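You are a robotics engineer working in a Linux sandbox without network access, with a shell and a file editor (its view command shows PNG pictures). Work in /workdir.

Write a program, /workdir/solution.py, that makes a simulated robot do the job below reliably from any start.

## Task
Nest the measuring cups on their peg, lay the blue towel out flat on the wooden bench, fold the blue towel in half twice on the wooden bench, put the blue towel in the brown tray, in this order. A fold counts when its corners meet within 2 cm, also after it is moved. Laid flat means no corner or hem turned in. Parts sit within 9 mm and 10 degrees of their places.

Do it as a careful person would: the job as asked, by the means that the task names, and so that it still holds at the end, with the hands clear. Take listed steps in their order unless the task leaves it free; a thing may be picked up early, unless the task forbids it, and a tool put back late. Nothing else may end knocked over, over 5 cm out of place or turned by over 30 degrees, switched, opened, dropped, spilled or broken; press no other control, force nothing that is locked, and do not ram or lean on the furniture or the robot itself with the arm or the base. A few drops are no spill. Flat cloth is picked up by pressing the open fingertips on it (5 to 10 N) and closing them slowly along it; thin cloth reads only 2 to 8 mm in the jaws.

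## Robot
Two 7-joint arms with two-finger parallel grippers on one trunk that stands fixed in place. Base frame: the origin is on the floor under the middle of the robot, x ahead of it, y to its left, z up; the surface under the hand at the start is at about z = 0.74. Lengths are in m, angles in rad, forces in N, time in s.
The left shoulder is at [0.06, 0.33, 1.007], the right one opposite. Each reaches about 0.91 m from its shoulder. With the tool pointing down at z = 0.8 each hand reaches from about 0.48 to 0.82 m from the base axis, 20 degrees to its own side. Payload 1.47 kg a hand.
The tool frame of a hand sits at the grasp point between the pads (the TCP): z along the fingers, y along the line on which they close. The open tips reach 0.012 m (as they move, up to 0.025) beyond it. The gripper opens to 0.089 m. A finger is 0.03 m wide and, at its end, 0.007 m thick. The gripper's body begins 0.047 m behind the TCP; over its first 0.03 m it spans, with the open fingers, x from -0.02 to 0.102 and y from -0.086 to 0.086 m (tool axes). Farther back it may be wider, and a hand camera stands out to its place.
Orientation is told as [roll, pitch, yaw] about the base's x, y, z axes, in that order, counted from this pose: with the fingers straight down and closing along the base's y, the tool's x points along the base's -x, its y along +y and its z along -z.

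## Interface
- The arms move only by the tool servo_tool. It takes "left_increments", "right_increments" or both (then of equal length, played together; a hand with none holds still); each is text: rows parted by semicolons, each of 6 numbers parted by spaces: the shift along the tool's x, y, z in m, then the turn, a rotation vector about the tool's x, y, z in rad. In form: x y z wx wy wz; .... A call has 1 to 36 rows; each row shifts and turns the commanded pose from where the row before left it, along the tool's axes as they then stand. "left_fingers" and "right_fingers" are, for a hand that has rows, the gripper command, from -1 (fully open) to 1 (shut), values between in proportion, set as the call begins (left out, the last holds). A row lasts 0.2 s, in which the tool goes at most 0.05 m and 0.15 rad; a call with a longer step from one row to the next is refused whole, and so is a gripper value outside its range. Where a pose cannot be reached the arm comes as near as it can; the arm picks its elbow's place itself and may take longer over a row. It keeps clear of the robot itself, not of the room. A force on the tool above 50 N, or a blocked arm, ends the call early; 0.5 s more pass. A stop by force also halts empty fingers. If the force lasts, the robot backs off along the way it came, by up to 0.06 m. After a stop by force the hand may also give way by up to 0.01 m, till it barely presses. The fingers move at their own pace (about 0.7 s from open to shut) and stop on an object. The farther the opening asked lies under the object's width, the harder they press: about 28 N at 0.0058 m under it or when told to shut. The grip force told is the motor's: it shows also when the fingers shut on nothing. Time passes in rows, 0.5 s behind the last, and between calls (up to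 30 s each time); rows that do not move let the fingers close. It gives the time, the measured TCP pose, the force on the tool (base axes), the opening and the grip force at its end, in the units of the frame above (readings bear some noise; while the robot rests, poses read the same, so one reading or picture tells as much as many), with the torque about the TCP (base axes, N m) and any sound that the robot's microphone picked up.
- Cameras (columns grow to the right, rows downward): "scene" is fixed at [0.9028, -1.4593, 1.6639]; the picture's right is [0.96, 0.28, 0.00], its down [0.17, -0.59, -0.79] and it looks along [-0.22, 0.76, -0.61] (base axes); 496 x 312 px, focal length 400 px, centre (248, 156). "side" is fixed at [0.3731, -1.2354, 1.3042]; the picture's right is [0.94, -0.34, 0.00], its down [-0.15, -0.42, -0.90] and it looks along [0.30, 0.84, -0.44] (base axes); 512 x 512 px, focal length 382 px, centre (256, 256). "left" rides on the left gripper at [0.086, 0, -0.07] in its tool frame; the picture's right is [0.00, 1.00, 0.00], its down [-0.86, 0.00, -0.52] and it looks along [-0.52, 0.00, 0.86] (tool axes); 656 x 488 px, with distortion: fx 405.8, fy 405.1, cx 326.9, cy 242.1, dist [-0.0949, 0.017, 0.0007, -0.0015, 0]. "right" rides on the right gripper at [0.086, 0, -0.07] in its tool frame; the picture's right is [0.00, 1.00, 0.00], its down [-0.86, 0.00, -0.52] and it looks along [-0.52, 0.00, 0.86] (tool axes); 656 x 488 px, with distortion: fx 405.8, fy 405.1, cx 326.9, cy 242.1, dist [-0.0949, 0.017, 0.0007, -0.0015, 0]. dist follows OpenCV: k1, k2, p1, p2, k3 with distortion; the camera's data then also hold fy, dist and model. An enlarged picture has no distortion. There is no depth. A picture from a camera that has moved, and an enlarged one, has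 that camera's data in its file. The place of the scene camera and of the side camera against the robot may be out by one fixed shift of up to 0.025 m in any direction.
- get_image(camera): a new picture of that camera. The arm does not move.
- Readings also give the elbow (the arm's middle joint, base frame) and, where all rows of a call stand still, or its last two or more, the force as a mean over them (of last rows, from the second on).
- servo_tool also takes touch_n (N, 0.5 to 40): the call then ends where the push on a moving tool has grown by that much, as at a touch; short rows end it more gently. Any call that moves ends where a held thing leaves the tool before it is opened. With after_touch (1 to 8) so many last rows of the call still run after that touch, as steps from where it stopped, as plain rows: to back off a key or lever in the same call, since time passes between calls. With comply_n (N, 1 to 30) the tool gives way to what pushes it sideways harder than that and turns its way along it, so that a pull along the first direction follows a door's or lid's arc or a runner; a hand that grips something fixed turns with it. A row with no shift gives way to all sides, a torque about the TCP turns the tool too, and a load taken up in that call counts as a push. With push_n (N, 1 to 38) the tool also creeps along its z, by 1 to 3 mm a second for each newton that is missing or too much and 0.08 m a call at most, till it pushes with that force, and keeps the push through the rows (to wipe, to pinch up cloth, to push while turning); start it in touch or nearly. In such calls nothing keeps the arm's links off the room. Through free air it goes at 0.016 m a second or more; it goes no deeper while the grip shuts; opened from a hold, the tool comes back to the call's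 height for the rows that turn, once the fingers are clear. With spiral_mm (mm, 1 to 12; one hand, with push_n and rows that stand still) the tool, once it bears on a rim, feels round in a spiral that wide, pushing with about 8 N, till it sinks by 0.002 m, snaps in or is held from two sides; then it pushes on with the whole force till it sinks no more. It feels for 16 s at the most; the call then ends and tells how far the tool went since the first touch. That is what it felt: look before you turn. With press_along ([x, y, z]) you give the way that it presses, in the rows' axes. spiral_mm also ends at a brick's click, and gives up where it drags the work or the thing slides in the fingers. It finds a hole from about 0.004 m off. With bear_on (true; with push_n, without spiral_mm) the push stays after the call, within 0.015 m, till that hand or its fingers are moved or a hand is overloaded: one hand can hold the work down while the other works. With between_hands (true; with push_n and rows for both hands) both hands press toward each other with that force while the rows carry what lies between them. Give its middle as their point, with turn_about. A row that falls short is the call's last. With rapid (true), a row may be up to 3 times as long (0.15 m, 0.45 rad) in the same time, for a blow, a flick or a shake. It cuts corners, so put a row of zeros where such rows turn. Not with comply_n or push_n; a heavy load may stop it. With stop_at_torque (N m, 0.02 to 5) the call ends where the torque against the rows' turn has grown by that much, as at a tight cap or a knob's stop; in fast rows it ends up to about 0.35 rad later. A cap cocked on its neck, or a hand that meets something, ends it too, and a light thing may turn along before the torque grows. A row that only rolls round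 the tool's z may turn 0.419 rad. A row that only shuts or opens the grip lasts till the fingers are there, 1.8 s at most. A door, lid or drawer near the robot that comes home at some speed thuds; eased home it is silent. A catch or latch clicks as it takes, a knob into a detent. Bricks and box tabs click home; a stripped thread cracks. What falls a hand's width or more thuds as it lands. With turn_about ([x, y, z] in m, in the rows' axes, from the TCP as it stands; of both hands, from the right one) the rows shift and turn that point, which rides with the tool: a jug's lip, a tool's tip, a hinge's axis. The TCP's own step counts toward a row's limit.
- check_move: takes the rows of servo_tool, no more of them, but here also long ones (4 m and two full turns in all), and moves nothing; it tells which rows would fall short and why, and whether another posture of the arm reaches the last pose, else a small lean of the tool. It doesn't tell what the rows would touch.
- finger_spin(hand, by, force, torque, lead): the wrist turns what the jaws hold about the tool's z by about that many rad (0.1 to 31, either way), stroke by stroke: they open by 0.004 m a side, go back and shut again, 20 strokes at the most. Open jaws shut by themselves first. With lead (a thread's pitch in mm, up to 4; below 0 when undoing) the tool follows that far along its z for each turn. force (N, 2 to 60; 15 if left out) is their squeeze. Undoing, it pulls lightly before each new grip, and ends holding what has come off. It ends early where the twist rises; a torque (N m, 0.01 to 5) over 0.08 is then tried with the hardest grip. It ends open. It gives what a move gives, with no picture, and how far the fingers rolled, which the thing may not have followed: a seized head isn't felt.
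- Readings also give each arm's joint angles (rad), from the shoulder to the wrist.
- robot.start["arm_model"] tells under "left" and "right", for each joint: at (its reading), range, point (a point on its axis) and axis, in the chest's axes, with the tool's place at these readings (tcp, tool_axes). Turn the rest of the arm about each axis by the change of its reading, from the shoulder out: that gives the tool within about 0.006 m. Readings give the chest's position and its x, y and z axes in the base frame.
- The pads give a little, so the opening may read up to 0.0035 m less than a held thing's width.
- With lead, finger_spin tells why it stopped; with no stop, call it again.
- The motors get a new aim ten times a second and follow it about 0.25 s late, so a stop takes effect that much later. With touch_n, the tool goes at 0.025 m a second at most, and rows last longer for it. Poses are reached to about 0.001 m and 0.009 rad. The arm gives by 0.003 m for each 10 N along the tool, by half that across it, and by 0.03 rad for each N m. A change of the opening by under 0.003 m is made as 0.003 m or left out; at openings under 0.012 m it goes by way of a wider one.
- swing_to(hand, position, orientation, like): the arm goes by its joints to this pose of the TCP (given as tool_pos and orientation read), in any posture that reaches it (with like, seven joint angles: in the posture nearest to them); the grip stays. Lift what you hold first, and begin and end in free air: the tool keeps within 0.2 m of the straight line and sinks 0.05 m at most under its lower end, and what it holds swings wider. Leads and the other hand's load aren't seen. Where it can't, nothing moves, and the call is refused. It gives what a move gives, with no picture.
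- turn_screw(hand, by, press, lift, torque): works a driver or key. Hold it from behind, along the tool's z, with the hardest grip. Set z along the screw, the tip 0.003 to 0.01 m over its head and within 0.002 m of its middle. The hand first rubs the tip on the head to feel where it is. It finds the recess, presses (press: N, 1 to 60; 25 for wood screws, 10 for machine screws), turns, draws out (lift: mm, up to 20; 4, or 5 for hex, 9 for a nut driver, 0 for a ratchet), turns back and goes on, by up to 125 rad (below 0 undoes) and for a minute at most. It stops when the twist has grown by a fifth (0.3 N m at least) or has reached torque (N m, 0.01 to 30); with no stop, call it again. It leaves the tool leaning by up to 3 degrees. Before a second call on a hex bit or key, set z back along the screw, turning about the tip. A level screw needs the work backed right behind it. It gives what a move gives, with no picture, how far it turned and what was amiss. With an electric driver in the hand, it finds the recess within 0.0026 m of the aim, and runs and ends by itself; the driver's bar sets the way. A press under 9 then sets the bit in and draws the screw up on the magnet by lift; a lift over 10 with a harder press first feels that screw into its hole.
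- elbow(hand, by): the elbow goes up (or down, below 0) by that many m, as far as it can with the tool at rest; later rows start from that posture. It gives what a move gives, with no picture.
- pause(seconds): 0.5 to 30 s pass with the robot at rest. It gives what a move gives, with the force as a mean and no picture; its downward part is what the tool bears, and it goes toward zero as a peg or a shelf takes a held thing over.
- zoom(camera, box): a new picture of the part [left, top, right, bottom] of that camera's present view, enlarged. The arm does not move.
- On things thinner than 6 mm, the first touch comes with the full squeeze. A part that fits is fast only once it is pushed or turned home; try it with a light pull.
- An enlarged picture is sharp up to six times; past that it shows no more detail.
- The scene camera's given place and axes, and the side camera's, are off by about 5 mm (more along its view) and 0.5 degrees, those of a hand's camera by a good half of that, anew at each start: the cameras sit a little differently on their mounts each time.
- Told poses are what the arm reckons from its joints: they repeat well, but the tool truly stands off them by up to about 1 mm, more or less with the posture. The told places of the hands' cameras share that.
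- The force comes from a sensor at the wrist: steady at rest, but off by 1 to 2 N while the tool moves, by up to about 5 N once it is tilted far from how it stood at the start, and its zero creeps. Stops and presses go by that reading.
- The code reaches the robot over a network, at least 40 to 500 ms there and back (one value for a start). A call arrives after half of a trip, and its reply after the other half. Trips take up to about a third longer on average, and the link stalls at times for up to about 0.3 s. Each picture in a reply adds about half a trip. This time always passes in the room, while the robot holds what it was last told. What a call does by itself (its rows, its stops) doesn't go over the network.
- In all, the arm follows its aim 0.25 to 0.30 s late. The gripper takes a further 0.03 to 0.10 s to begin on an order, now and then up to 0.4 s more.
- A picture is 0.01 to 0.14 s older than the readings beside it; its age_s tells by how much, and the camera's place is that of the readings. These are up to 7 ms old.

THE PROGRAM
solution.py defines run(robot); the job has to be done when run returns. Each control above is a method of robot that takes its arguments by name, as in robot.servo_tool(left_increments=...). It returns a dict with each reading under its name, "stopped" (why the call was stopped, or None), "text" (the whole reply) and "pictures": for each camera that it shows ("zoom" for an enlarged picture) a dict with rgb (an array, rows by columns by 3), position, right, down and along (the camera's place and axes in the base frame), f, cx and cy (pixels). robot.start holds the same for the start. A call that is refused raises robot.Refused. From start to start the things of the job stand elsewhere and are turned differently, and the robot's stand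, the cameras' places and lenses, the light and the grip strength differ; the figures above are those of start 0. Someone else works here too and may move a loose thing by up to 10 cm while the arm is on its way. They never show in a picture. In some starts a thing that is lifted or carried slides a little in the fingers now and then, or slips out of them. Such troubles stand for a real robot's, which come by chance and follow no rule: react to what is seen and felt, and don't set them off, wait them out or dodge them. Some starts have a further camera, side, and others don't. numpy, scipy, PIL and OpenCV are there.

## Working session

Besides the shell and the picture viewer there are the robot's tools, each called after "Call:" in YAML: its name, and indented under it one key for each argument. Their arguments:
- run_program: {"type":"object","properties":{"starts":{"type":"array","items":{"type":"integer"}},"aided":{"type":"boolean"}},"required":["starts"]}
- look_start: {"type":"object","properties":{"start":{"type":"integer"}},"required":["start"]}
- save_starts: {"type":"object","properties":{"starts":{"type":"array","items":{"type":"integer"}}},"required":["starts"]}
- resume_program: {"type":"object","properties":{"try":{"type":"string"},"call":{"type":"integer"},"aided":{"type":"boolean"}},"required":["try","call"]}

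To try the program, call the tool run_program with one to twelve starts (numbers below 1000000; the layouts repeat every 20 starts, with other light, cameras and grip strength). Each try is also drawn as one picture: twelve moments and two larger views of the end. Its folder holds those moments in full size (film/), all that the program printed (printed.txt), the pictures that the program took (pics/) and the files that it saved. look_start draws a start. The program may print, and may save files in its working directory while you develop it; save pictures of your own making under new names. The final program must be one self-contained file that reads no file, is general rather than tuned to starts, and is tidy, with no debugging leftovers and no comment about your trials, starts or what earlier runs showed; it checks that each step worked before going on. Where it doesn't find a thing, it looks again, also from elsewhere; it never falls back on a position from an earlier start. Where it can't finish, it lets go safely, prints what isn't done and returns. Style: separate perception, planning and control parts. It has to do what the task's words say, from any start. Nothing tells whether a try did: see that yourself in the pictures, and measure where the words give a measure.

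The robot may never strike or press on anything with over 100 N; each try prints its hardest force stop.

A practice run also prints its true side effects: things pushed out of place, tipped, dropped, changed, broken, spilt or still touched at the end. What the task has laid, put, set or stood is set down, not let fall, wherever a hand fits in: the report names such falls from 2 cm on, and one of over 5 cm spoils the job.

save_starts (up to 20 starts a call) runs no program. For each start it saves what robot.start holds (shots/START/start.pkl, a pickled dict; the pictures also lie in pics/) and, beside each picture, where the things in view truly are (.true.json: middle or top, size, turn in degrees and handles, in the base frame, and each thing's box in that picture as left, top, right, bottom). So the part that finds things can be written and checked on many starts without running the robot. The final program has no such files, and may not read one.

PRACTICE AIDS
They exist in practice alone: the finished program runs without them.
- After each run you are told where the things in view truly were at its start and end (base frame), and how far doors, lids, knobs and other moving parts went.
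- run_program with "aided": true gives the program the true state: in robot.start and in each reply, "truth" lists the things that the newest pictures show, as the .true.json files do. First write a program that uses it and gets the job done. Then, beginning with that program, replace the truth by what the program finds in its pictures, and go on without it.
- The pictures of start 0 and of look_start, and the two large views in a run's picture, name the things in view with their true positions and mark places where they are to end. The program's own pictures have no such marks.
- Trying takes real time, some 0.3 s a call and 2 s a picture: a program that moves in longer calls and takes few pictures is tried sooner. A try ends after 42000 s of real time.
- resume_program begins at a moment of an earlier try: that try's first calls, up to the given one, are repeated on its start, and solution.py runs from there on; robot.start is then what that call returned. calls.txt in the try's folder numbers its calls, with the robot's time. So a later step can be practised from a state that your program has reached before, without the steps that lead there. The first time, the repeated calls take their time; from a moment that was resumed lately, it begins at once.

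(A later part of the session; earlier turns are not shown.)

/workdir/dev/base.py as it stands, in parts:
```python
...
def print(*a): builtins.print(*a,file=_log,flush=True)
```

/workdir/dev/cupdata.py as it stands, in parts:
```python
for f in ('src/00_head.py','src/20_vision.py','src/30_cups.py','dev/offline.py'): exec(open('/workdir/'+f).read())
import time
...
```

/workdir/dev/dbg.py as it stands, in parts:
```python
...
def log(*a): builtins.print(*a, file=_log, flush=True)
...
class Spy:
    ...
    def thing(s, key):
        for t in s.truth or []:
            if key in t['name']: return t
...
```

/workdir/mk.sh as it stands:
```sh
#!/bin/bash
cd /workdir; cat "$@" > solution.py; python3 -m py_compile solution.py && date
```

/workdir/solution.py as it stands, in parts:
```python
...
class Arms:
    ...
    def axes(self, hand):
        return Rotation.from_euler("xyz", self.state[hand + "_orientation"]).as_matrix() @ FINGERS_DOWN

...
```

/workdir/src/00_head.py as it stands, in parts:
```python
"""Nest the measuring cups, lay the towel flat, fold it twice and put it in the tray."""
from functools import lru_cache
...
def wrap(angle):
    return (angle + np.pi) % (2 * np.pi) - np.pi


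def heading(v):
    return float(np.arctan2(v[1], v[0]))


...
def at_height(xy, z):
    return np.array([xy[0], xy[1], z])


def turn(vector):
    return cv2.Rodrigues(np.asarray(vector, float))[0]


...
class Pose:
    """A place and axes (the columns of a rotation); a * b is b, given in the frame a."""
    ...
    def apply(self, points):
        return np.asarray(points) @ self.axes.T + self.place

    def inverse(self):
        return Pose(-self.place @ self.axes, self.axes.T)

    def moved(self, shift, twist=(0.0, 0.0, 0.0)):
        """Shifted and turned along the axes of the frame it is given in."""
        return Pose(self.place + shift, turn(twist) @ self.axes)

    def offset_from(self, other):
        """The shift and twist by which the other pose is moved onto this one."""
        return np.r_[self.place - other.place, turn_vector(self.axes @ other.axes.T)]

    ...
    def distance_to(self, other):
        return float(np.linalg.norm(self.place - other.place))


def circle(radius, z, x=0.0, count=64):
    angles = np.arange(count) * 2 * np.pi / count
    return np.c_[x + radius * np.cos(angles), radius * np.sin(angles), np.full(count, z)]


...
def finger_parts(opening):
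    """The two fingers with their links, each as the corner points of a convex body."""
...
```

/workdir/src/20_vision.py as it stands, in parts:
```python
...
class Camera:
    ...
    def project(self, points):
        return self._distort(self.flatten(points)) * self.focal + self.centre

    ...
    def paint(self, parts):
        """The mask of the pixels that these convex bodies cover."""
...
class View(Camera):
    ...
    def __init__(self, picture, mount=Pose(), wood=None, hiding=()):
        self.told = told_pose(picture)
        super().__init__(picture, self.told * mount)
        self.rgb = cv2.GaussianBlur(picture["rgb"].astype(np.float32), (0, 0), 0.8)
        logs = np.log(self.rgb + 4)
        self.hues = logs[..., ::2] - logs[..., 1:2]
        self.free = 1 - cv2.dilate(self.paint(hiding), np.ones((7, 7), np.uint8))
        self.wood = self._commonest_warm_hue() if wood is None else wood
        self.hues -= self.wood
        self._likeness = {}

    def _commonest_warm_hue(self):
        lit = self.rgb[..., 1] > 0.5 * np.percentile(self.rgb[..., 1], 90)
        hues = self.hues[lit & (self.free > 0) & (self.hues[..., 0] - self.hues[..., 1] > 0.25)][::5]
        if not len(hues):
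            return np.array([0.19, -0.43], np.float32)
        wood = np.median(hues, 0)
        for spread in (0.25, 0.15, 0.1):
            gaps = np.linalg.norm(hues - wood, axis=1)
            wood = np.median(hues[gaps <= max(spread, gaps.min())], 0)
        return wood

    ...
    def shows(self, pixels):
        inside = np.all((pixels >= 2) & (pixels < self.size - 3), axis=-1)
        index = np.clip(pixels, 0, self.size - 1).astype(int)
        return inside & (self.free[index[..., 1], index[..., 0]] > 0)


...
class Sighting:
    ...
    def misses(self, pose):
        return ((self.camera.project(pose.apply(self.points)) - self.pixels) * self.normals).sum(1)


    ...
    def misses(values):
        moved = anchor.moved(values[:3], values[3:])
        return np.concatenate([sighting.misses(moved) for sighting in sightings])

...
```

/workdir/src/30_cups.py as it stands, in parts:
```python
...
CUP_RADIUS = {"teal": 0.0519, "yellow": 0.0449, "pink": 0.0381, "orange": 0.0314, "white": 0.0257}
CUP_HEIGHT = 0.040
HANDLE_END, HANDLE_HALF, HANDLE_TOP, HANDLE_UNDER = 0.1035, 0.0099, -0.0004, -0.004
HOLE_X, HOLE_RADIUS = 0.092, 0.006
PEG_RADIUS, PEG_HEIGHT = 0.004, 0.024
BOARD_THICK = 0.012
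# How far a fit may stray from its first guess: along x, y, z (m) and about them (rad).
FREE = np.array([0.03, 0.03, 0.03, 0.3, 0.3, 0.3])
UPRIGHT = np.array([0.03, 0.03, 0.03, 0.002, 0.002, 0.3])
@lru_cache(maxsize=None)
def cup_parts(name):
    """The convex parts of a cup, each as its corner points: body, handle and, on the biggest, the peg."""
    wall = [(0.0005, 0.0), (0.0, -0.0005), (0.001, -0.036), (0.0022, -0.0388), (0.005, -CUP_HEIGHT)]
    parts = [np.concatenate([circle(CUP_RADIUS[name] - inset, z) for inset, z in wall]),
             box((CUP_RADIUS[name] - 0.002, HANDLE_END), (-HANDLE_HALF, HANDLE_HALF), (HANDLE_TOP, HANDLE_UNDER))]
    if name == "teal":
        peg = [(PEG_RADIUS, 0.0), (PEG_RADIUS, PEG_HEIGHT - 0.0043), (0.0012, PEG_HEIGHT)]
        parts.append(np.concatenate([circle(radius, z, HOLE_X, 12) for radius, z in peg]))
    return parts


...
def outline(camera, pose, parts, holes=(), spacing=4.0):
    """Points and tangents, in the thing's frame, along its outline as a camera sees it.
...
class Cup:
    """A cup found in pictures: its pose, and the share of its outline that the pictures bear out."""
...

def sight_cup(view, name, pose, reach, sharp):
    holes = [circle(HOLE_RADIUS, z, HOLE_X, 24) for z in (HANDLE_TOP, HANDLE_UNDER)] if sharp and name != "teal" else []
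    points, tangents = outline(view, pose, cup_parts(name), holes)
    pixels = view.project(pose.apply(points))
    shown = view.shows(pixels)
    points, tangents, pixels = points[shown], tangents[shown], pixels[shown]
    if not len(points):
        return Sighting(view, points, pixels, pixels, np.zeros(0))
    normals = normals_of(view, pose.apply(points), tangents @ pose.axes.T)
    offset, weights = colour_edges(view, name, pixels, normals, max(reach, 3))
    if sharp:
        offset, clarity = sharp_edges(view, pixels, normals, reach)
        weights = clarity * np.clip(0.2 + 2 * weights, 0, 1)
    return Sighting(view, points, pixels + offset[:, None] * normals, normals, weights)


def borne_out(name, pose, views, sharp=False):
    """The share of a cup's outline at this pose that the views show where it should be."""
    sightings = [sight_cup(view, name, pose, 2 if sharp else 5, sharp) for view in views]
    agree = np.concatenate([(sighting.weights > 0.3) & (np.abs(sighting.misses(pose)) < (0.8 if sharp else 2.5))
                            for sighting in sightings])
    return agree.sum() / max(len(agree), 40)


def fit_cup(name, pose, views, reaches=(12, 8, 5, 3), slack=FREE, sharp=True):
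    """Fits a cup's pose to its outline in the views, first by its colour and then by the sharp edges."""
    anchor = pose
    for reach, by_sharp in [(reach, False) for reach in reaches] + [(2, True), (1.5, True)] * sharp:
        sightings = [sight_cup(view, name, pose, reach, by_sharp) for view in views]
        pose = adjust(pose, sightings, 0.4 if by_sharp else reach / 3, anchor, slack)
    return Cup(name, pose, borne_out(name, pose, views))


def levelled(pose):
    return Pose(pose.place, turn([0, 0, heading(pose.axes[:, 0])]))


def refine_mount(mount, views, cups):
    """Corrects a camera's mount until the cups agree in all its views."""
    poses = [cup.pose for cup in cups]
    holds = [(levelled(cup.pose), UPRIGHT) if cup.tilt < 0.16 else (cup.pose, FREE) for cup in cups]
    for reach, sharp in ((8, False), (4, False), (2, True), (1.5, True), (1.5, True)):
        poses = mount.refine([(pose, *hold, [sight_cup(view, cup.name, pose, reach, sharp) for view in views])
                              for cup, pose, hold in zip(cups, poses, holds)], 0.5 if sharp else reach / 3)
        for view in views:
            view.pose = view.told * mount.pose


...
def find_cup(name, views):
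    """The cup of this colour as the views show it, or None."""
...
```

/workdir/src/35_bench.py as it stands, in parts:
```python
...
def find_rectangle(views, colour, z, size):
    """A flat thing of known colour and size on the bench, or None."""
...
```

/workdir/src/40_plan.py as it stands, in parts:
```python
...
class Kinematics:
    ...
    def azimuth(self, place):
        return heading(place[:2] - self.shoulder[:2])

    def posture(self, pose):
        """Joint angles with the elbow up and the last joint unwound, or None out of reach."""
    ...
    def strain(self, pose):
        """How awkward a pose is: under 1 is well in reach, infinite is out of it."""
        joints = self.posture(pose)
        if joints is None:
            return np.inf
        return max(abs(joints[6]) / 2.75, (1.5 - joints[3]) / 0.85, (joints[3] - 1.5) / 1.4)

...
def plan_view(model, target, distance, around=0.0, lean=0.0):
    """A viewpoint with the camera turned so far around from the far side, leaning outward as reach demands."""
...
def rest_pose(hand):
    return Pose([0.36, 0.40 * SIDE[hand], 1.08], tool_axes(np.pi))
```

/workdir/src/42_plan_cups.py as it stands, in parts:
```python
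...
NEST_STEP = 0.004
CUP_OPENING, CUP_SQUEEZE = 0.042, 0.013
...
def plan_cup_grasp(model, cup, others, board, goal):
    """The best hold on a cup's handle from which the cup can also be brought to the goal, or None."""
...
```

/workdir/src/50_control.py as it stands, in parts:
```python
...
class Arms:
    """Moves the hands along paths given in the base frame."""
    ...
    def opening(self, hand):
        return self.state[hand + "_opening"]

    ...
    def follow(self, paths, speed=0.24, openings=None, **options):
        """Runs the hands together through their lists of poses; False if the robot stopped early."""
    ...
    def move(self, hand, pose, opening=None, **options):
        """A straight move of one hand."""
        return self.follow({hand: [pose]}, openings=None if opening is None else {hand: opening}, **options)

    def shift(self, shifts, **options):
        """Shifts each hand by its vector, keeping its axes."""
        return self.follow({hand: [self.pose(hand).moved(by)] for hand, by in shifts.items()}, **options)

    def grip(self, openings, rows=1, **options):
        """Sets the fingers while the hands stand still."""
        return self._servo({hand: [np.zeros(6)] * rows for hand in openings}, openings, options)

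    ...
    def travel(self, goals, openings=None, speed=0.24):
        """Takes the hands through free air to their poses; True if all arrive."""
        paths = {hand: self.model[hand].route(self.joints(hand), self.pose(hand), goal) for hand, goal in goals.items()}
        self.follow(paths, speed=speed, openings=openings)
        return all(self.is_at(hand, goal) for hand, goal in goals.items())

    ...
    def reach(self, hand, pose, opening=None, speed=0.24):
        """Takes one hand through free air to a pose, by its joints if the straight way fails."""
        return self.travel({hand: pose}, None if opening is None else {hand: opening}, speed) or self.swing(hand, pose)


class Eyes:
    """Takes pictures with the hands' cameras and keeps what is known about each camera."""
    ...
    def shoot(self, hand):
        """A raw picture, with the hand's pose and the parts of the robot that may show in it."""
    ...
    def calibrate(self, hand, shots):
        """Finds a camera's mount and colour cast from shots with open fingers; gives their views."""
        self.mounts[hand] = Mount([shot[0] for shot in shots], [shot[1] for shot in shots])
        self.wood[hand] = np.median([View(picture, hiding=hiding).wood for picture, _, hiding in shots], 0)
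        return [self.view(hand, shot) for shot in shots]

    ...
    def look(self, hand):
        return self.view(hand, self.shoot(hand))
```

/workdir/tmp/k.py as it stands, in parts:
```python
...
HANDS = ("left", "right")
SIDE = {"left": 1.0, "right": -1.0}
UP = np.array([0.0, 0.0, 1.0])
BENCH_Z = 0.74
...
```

View /workdir/tmp/a.png

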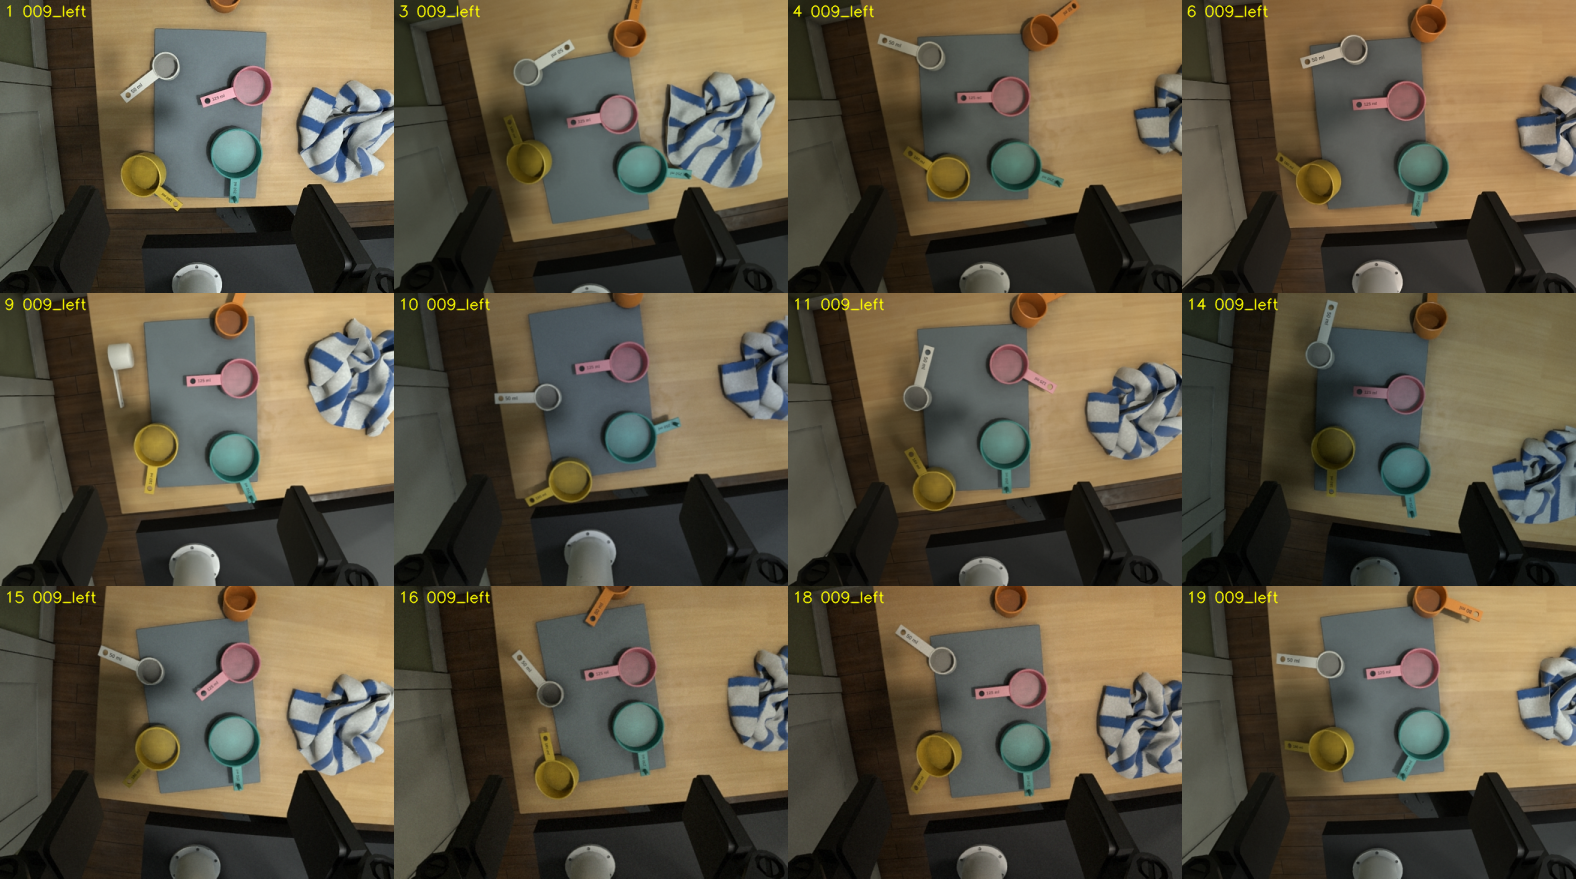

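```bash
cd /workdir; python3 - <<'EOF'
import re
p='src/20_vision.py'; s=open(p).read()
s=s.replace("""        self.free = 1 - cv2.dilate(self.paint(hiding), np.ones((7, 7), np.uint8))
""","""        self.free = np.ones(self.size[::-1], np.uint8)
        self.hide(hiding)
""")
s=s.replace("""    def _commonest_warm_hue(self):""","""    def hide(self, parts):
        self.free &= 1 - cv2.dilate(self.paint(parts), np.ones((7, 7), np.uint8))

    def _commonest_warm_hue(self):""")
open(p,'w').write(s)

p='src/30_cups.py'; s=open(p).read()
s=s.replace('''def cup_parts(name):
    """The convex parts of a cup, each as its corner points: body, handle and, on the biggest, the peg."""
    wall = [(0.0005, 0.0), (0.0, -0.0005), (0.001, -0.036), (0.0022, -0.0388), (0.005, -CUP_HEIGHT)]
    parts = [np.concatenate([circle(CUP_RADIUS[name] - inset, z) for inset, z in wall]),
             box((CUP_RADIUS[name] - 0.002, HANDLE_END), (-HANDLE_HALF, HANDLE_HALF), (HANDLE_TOP, HANDLE_UNDER))]
    if name == "teal":
        peg = [(PEG_RADIUS, 0.0), (PEG_RADIUS, PEG_HEIGHT - 0.0043), (0.0012, PEG_HEIGHT)]
        parts.append(np.concatenate([circle(radius, z, HOLE_X, 12) for radius, z in peg]))
    return parts
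''','''def cup_parts(name, nested=False):
    """The convex parts of a cup, each as its corner points: body, handle and, on the biggest, the peg.

    Of a nested cup only what shows is given: the body and peg of the biggest, the rim and handle of the others.
    """
    wall = [(0.0005, 0.0), (0.0, -0.0005), (0.001, -0.036), (0.0022, -0.0388), (0.005, -CUP_HEIGHT)]
    if nested and name != PEG_CUP:
        wall = wall[:2] + [(0.0002, -0.008)]
    body = np.concatenate([circle(CUP_RADIUS[name] - inset, z) for inset, z in wall])
    handle = box((CUP_RADIUS[name] - 0.002, HANDLE_END), (-HANDLE_HALF, HANDLE_HALF), (HANDLE_TOP, HANDLE_UNDER))
    if name != PEG_CUP:
        return [body, handle]
    peg = [(PEG_RADIUS, 0.008 * nested), (PEG_RADIUS, PEG_HEIGHT - 0.0043), (0.0012, PEG_HEIGHT)]
    return [body] + [handle] * (not nested) + [np.concatenate([circle(radius, z, HOLE_X, 12) for radius, z in peg])]
''')
s=s.replace('''CUP_HEIGHT = 0.040
''','''PEG_CUP, *INNER_CUPS = CUP_RADIUS
CUP_HEIGHT = 0.040
''')
s=s.replace('''def sight_cup(view, name, pose, reach, sharp):
    holes = [circle(HOLE_RADIUS, z, HOLE_X, 24) for z in (HANDLE_TOP, HANDLE_UNDER)] if sharp and name != "teal" else []
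    points, tangents = outline(view, pose, cup_parts(name), holes)''','''def sight_cup(view, name, pose, reach, sharp, nested=False):
    with_hole = sharp and name != PEG_CUP and not nested
    holes = [circle(HOLE_RADIUS, z, HOLE_X, 24) for z in (HANDLE_TOP, HANDLE_UNDER)] * with_hole
    points, tangents = outline(view, pose, cup_parts(name, nested), holes)''')
s=s.replace("weights = clarity * np.clip(0.2 + 2 * weights, 0, 1)","weights = clarity * np.clip(0.2 * (not nested) + 2 * weights, 0, 1)")
s=s.replace('''def borne_out(name, pose, views, sharp=False):
    """The share of a cup's outline at this pose that the views show where it should be."""
    sightings = [sight_cup(view, name, pose, 2 if sharp else 5, sharp) for view in views]
    agree = np.concatenate([(sighting.weights > 0.3) & (np.abs(sighting.misses(pose)) < (0.8 if sharp else 2.5))
                            for sighting in sightings])''','''def borne_out(name, pose, views, nested=False):
    """The share of a cup's outline at this pose that the views show where it should be."""
    sightings = [sight_cup(view, name, pose, 5, False, nested) for view in views]
    agree = np.concatenate([(sighting.weights > 0.3) & (np.abs(sighting.misses(pose)) < 2.5) for sighting in sightings])''')
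s=s.replace('''slack=FREE, sharp=True):''','''slack=FREE, sharp=True, nested=False):''')
s=s.replace('''[sight_cup(view, name, pose, reach, by_sharp) for view in views]''','''[sight_cup(view, name, pose, reach, by_sharp, nested) for view in views]''')
s=s.replace('''    return Cup(name, pose, borne_out(name, pose, views))''','''    return Cup(name, pose, borne_out(name, pose, views, nested))''')
s=s.replace('''def refine_mount(mount''','''def fit_peg_cup(pose, views, nested):
    """Fits the biggest cup, which stands level, near where it was seen before."""
    return fit_cup(PEG_CUP, levelled(pose), views, slack=UPRIGHT, nested=nested)


def refine_mount(mount''')
open(p,'w').write(s)
EOF
cat >> src/42_plan_cups.py <<'EOF'


def seat_of(name, peg_cup, under):
    """Where a cup belongs: its hole round the peg and its body in the cup under it, given in the biggest's frame."""
    peg = np.array([HOLE_X, 0.0, 0.0])
    twist = Pose(peg, turn([0, 0, 0.7 * heading(peg - under.place)])) * Pose(-peg)
    return peg_cup.pose * Pose(UP * NEST_STEP * (INNER_CUPS.index(name) + 1)) * twist


def is_seated(cup, peg_cup):
    """Whether a cup lies level in the nest, as deep as it belongs and with the peg through its hole."""
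    local = peg_cup.pose.inverse() * cup.pose
    hole, depth = local.apply([HOLE_X, 0, 0]), NEST_STEP * (INNER_CUPS.index(cup.name) + 1)
    return (cup.share > SEEN and np.hypot(hole[0] - HOLE_X, hole[1]) < 0.0045 and np.hypot(*local.place[:2]) < 0.008
            and abs(local.place[2] - depth) < 0.005 and abs(hole[2] - depth) < 0.005)


def plan_aim(model, view, tool, over, peg_cup):
    """A pose near the one over the nest from which the camera sees the nest past the cup in the hand.

    The view is one taken with the tool as given, in which that cup is hidden.
    """
    body, peg = (peg_cup.pose.apply(part) for part in cup_parts(PEG_CUP, True))
    rated = []
    for offset in box(np.arange(-0.12, 0.13, 0.03), np.arange(-0.12, 0.13, 0.03), (0.04, 0.07)):
        pose = over.moved(offset)
        seen = [view.shows(view.project((tool * pose.inverse()).apply(part))).mean() for part in (body, peg)]
        rated.append((seen[0] + seen[1] ** 4 - 1.5 * np.linalg.norm(offset), pose))
    limit = max(1.0, model.strain(over))
    return next((pose for _, pose in sorted(rated, key=lambda entry: -entry[0]) if model.strain(pose) <= limit), over)


def release_height(held):
    """How far over its seat a cup is let go, so that the fingertips stay above the handle under it."""
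    lowest = min(held.inverse().apply(part)[:, 2].min() for part in finger_parts(2 * HANDLE_HALF))
    return max(-lowest - NEST_STEP, 0.0) + 0.0005
EOF
sed -i 's/^BOARD_THICK = 0.012/BOARD_THICK = 0.012\nSEEN = 0.55  # the share of its outline from which a cup counts as seen/' src/30_cups.py
cat > src/60_cupjob.py <<'EOF'


# ----------------------------------------------------------------------------
# Control: the cups
# ----------------------------------------------------------------------------
class CupJob:
    """Finds the cups and sets them one by one into the biggest, their holes over its peg."""

    HAND = "left"
    CARRY_Z = BENCH_Z + BOARD_THICK + CUP_HEIGHT + PEG_HEIGHT + 0.014
    SEARCH = [(0.7, 0.25), (0.5, 0.1), (0.4, 0.3), (0.55, 0.45)]

    def __init__(self, arms, eyes, views):
        self.arms, self.eyes, self.model = arms, eyes, arms.model[self.HAND]
        found = [cup for cup in (find_cup(name, views) for name in CUP_RADIUS) if cup]
        if found:
            refine_mount(eyes.mounts[self.HAND], views, found)
        self.cups = {name: find_cup(name, views) for name in CUP_RADIUS}
        self.board = find_rectangle(views, "grey", BENCH_Z + BOARD_THICK, BOARD_SIZE)
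        self.nested, self.top = [], Pose()

    def run(self):
        """True once all the cups are nested."""
        for name in INNER_CUPS:
            if not any(self.nest(name) for _ in range(5)):
                return False
        return True

    def nest(self, name):
        held = self.pick(name) if self.locate(PEG_CUP, again=False) else None
        return held is not None and self.insert(name, held) and self.check(name)

    def look_from(self, pose):
        self.rise()
        self.arms.reach(self.HAND, pose, FULL_OPENING)
        return self.eyes.look(self.HAND)

    def close_up(self, cup):
        middle, along = cup.pose.apply([0.025, 0, 0]), heading(cup.pose.axes[:, 0])
        around = min((wrap(along + half - self.model.azimuth(middle)) for half in (0, np.pi)), key=abs)
        return self.look_from(plan_view(self.model, middle, 0.25, around))

    def rise(self):
        low = self.CARRY_Z + 0.035 - self.arms.place(self.HAND)[2]
        if low > 0.002:
            self.arms.shift({self.HAND: low * UP}, speed=0.12)

    def refit(self, name, view):
        if name == PEG_CUP:
            return fit_peg_cup(self.cups[name].pose, [view], bool(self.nested))
        return fit_cup(name, self.cups[name].pose, [view])

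    def search(self, name):
        """Looks for a cup from higher up, first where it was last seen and then all about."""
        last = [self.cups[name].pose.place] if self.cups[name] else []
        views, self.cups[name] = [], None
        for place in last + self.SEARCH:
            views.append(self.look_from(plan_view(self.model, at_height(place, BENCH_Z), 0.45, lean=0.37)))
            self.cups[name] = find_cup(name, views[-2:])
            if self.cups[name]:
                return

    def locate(self, name, again=True):
        """Sees a cup from close by; False if it is nowhere to be found."""
        if self.cups[name] and not again:
            return True
        for _ in range(3):
            if self.cups[name]:
                view = self.close_up(self.cups[name])
                cup = self.refit(name, view)
                log('  locate', name, report(self.arms.robot, cup))
                if cup.share > SEEN:
                    self.cups[name] = cup
                    return True
            self.search(name)
        return False

    def others(self, name):
        return [cup for cup in self.cups.values() if cup and cup.name != name]

    def pick(self, name):
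        """Takes a cup by its handle and lifts it; gives its pose in the tool's frame, or None."""
        if not self.locate(name):
            return None
        cup, seat = self.cups[name], seat_of(name, self.cups[PEG_CUP], self.top)
        if cup.tilt > 0.9:
            return None
        grasp = plan_cup_grasp(self.model, cup, self.others(name), self.board, seat)
        log('  grasp', grasp and (grasp.place, grasp.axes[:, 0], self.model.posture(cup.pose * grasp), self.model.posture(seat * grasp)))
        if grasp is None:
            return None
        above = cup.pose * grasp * Pose([0, 0, -0.045])
        if not (self.arms.reach(self.HAND, above.moved(0.04 * UP), CUP_OPENING) and self.arms.move(self.HAND, above)):
            return None
        cup = fit_cup(name, cup.pose, [self.eyes.look(self.HAND)], (16, 10, 6, 3), NEAR)
        log('  pregrasp', name, report(self.arms.robot, cup))
        if cup.share < SEEN or cup.pose.distance_to(self.cups[name].pose) > 0.008:
            return None
        tool = cup.pose * grasp
        self.arms.follow({self.HAND: [tool * Pose([0, 0, -0.03]), tool]}, speed=0.05, touch_n=4)
        if self.arms.pose(self.HAND).distance_to(tool) > 0.003:
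            return None
        self.arms.grip({self.HAND: CUP_SQUEEZE})
        if not self.holds():
            self.arms.grip({self.HAND: CUP_OPENING})
            return None
        lowest = min(part[:, 2].min() for part in cup.parts())
        self.arms.shift({self.HAND: (self.CARRY_Z - lowest) * UP}, speed=0.08)
        return grasp.inverse()

    def holds(self):
        return 0.0145 < self.arms.opening(self.HAND) < 0.024

    def see_held(self, name, held):
        """The cup's pose in the tool's frame (None if it is gone), and the view with that cup hidden."""
        view, tool = self.eyes.look(self.HAND), self.arms.pose(self.HAND)
        cup = fit_cup(name, tool * held, [view], (40, 25, 15, 8, 4), NEAR)
        log('  held', name, round(cup.share, 2), 'change', (tool.inverse() * cup.pose).offset_from(held) * 1000, report(self.arms.robot, cup))
        view.hide(cup.parts())
        self.cups[name] = cup
        return (tool.inverse() * cup.pose if self.holds() else None), view

    def insert(self, name, held):
        """Carries the cup in the hand to the nest and lets it go just over its seat; False if it is lost."""
        clear = Pose((CUP_HEIGHT + 0.004) * UP)
        held, view = self.see_held(name, held)
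        for _ in range(4):
            if held is None:
                break
            over = seat_of(name, self.cups[PEG_CUP], self.top) * clear * held.inverse()
            self.arms.reach(self.HAND, plan_aim(self.model, view, self.arms.pose(self.HAND), over, self.cups[PEG_CUP]), speed=0.15)
            held, view = self.see_held(name, held)
            peg_cup = self.refit(PEG_CUP, view)
            log('  aim', report(self.arms.robot, peg_cup))
            if held is None:
                break
            if peg_cup.share < SEEN:
                self.cups[PEG_CUP] = find_cup(PEG_CUP, [view]) or self.cups[PEG_CUP]
                continue
            self.cups[PEG_CUP] = peg_cup
            seat = seat_of(name, peg_cup, self.top)
            over = seat * clear * held.inverse()
            self.arms.follow({self.HAND: [over.moved(0.025 * UP), over]}, speed=0.12)
            held, view = self.see_held(name, held)
            if held is None:
                break
            down = seat * Pose(release_height(held) * UP) * held.inverse()
            self.arms.follow({self.HAND: [seat * clear * held.inverse(), down]}, speed=0.03, touch_n=2.5)
            if self.arms.pose(self.HAND).distance_to(down) < 0.004:
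                self.arms.grip({self.HAND: 0.032})
                self.cups[name] = Cup(name, seat)
                return True
            self.arms.shift({self.HAND: 0.06 * UP}, speed=0.08)
        return False

    def check(self, name):
        """Looks whether the cup just let go sits in its place."""
        view = self.close_up(self.cups[PEG_CUP])
        peg_cup = fit_peg_cup(self.cups[PEG_CUP].pose, [view], True)
        cup = fit_cup(name, self.cups[name].pose, [view], nested=True)
        log('  check', report(self.arms.robot, peg_cup), '\n       ', report(self.arms.robot, cup), '\n        local', (peg_cup.pose.inverse() * cup.pose).offset_from(Pose()) * 1000, is_seated(cup, peg_cup))
        if peg_cup.share < SEEN or not is_seated(cup, peg_cup):
            return False
        self.cups.update({PEG_CUP: peg_cup, name: cup})
        self.nested.append(name)
        self.top = peg_cup.pose.inverse() * cup.pose
        return True
EOF
sed -i 's/^UPRIGHT = \(.*\)$/UPRIGHT = \1\nNEAR = np.array([0.01, 0.01, 0.004, 0.03, 0.05, 0.1])/' src/30_cups.py
cat > src/90_run.py <<'EOF'


# ----------------------------------------------------------------------------
# The job
# ----------------------------------------------------------------------------
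def survey(arms, eyes):
    """Each hand looks over its half of the bench from three sides, which also calibrates its camera."""
    shots = {hand: [eyes.shoot(hand)] for hand in HANDS}
    for around, lean in ((-1.6, 0.0), (0.0, 0.37), (1.6, 0.0)):
        arms.travel({hand: plan_view(arms.model[hand], np.array([0.53, 0.32 * SIDE[hand], BENCH_Z + 0.03]), 0.5,
                                     around * SIDE[hand], lean) for hand in HANDS})
        for hand in HANDS:
            shots[hand].append(eyes.shoot(hand))
    return {hand: eyes.calibrate(hand, shots[hand])[1:] for hand in HANDS}
EOF
cat >> dev/dbg.py <<'EOF'
def report(r, cup):
    t = r.thing(cup.name + ' measuring') if r.truth else None
    out = 'share %.2f at %s tilt %.1f yaw %.1f' % (cup.share, cup.pose.place * 1000, np.degrees(cup.tilt), np.degrees(heading(cup.pose.axes[:, 0])))
    if t:
        mid = cup.pose.apply([(HANDLE_END - CUP_RADIUS[cup.name]) / 2, 0, (-CUP_HEIGHT + PEG_HEIGHT * (cup.name == 'teal')) / 2])
        out += ' | err %s yaw %.1f truetilt %s' % (np.round((mid - t['centre']) * 1000, 1), np.degrees(wrap(heading(cup.pose.axes[:, 0]) - np.radians(t['yaw'] - 90))), t.get('tilt'))
    return out
EOF
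cat > dev/run_cups.py <<'EOF'
def run(robot):
    r = Spy(robot); arms = Arms(r); eyes = Eyes(arms)
    views = survey(arms, eyes)
    job = CupJob(arms, eyes, views['left'])
    for c in job.cups.values(): log('found', c and (c.name, report(r, c)))
    tray = find_rectangle(views['right'], 'brown', BENCH_Z + 0.02, TRAY_SIZE)
    log('tray', tray and (tray.middle, np.degrees(tray.angle)), r.thing('tray'))
    log('board', job.board and (job.board.middle, np.degrees(job.board.angle)))
    arms.travel({'right': rest_pose('right')})
    ok = job.run()
    job.rise()
    log('RESULT', ok, job.nested); print('RESULT', ok, job.nested)
EOF
./mk.sh src/00* src/20* src/30* src/35* src/40* src/42* src/50* src/60* src/90* dev/dbg.py dev/run_cups.py
```

```text
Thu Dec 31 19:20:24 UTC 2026
```

Call:
run_program:
  starts: [0,1,10]
  aided: true

```text
start 0: the program ran to its end; ended at 130 s after 103 calls; force stops 0; side effects: none; picture: runs/010_start0/film.png
truly, at the start (base frame, m): teal measuring cup middle [0.438, 0.175, 0.784], turned -91.0 degrees; yellow measuring cup middle [0.403, 0.354, 0.772], turned -114.0 degrees; pink measuring cup middle [0.585, 0.193, 0.772], turned 179.0 degrees; orange measuring cup middle [0.678, 0.066, 0.756], turned 1.0 degrees; white measuring cup middle [0.668, 0.331, 0.772], turned 101.0 degrees; blue towel middle [0.412, -0.174, 0.765], its own corners [[0.491, -0.258, 0.741], [0.449, -0.118, 0.76], [0.411, -0.122, 0.815], [0.359, -0.29, 0.742]], 22% lying open; wooden bench top [0.665, -0.16, 0.74], turned -90.0 degrees; linen tray top [0.472, -0.551, 0.746], turned -80.0 degrees; cup board middle [0.535, 0.232, 0.746], turned -91.0 degrees
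truly, at the end (base frame, m): teal measuring cup middle [0.438, 0.175, 0.784], turned -91.0 degrees; yellow measuring cup middle [0.433, 0.175, 0.777], turned -91.0 degrees; pink measuring cup middle [0.43, 0.174, 0.782], turned -90.0 degrees; orange measuring cup middle [0.428, 0.176, 0.787], turned -91.0 degrees; white measuring cup middle [0.679, 0.334, 0.772], turned 97.0 degrees; blue towel middle [0.412, -0.174, 0.765], its own corners [[0.491, -0.258, 0.741], [0.449, -0.118, 0.76], [0.411, -0.122, 0.815], [0.359, -0.29, 0.742]], 22% lying open; wooden bench top [0.665, -0.16, 0.74], turned -90.0 degrees; linen tray top [0.472, -0.551, 0.746], turned -80.0 degrees; cup board middle [0.535, 0.232, 0.746], turned -91.0 degrees; brown tray middle [0.472, -0.551, 0.757], turned -80.0 degrees
RESULT False ['yellow', 'pink']

start 1: the program ran to its end; ended at 126 s after 84 calls; force stops 0; side effects: none; picture: runs/010_start1/film.png
truly, at the start (base frame, m): teal measuring cup middle [0.376, 0.245, 0.784], turned -93.0 degrees; yellow measuring cup middle [0.342, 0.414, 0.774], turned -36.0 degrees; pink measuring cup middle [0.528, 0.246, 0.772], turned -163.0 degrees; orange measuring cup middle [0.742, 0.291, 0.76], turned 142.0 degrees; white measuring cup middle [0.556, 0.413, 0.772], turned -145.0 degrees; blue towel middle [0.448, -0.02, 0.759], its own corners [[0.518, -0.128, 0.741], [0.47, 0.037, 0.741], [0.515, 0.026, 0.761], [0.332, -0.106, 0.742]], 29% lying open; wooden bench top [0.665, -0.06, 0.74], turned -90.0 degrees; linen tray top [0.459, -0.418, 0.746], turned -103.0 degrees; cup board middle [0.476, 0.299, 0.746], turned -93.0 degrees
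truly, at the end (base frame, m): teal measuring cup middle [0.376, 0.245, 0.784], turned -93.0 degrees; yellow measuring cup middle [0.373, 0.244, 0.777], turned -93.0 degrees; pink measuring cup middle [0.369, 0.245, 0.782], turned -93.0 degrees; orange measuring cup middle [0.366, 0.245, 0.787], turned -93.0 degrees; white measuring cup middle [0.363, 0.245, 0.792], turned -93.0 degrees; blue towel middle [0.448, -0.02, 0.759], its own corners [[0.518, -0.128, 0.741], [0.47, 0.037, 0.741], [0.515, 0.026, 0.761], [0.332, -0.106, 0.742]], 29% lying open; wooden bench top [0.665, -0.06, 0.74], turned -90.0 degrees; linen tray top [0.459, -0.418, 0.746], turned -103.0 degrees; cup board middle [0.476, 0.299, 0.746], turned -93.0 degrees; brown tray middle [0.459, -0.418, 0.757], turned -103.0 degrees
RESULT True ['yellow', 'pink', 'orange', 'white']

start 10: the program ran to its end; ended at 71 s after 42 calls; force stops 0; side effects: cup is still touched; picture: runs/010_start10/film.png
truly, at the start (base frame, m): teal measuring cup middle [0.348, 0.191, 0.784], turned 13.0 degrees; yellow measuring cup middle [0.253, 0.378, 0.772], turned -159.0 degrees; pink measuring cup middle [0.49, 0.241, 0.772], turned -178.0 degrees; orange measuring cup middle [0.651, 0.224, 0.762], turned 150.0 degrees; white measuring cup middle [0.445, 0.413, 0.772], turned 175.0 degrees; blue towel middle [0.452, -0.117, 0.761], its own corners [[0.57, -0.157, 0.741], [0.447, -0.048, 0.748], [0.479, -0.055, 0.776], [0.416, -0.251, 0.742]], 26% lying open; wooden bench top [0.615, -0.11, 0.74], turned -90.0 degrees; linen tray top [0.425, -0.451, 0.746], turned -79.0 degrees; cup board middle [0.439, 0.279, 0.746], turned -88.0 degrees; brown tray middle [0.425, -0.451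, 0.757], turned -79.0 degrees
truly, at the end (base frame, m): teal measuring cup middle [0.348, 0.191, 0.784], turned 13.0 degrees; yellow measuring cup middle [0.193, 0.409, 0.751], turned -157.0 degrees; pink measuring cup middle [0.49, 0.241, 0.772], turned -178.0 degrees; orange measuring cup middle [0.651, 0.224, 0.762], turned 150.0 degrees; white measuring cup middle [0.445, 0.413, 0.772], turned 175.0 degrees; blue towel middle [0.452, -0.117, 0.761], its own corners [[0.57, -0.157, 0.741], [0.447, -0.048, 0.748], [0.479, -0.055, 0.776], [0.416, -0.251, 0.742]], 26% lying open; wooden bench top [0.615, -0.11, 0.74], turned -90.0 degrees; linen tray top [0.425, -0.451, 0.746], turned -79.0 degrees; brown tray middle [0.425, -0.451, 0.757], turned -79.0 degrees; cup board middle [0.439, 0.279, 0.746], turned -88.0 degrees
RESULT False []
```

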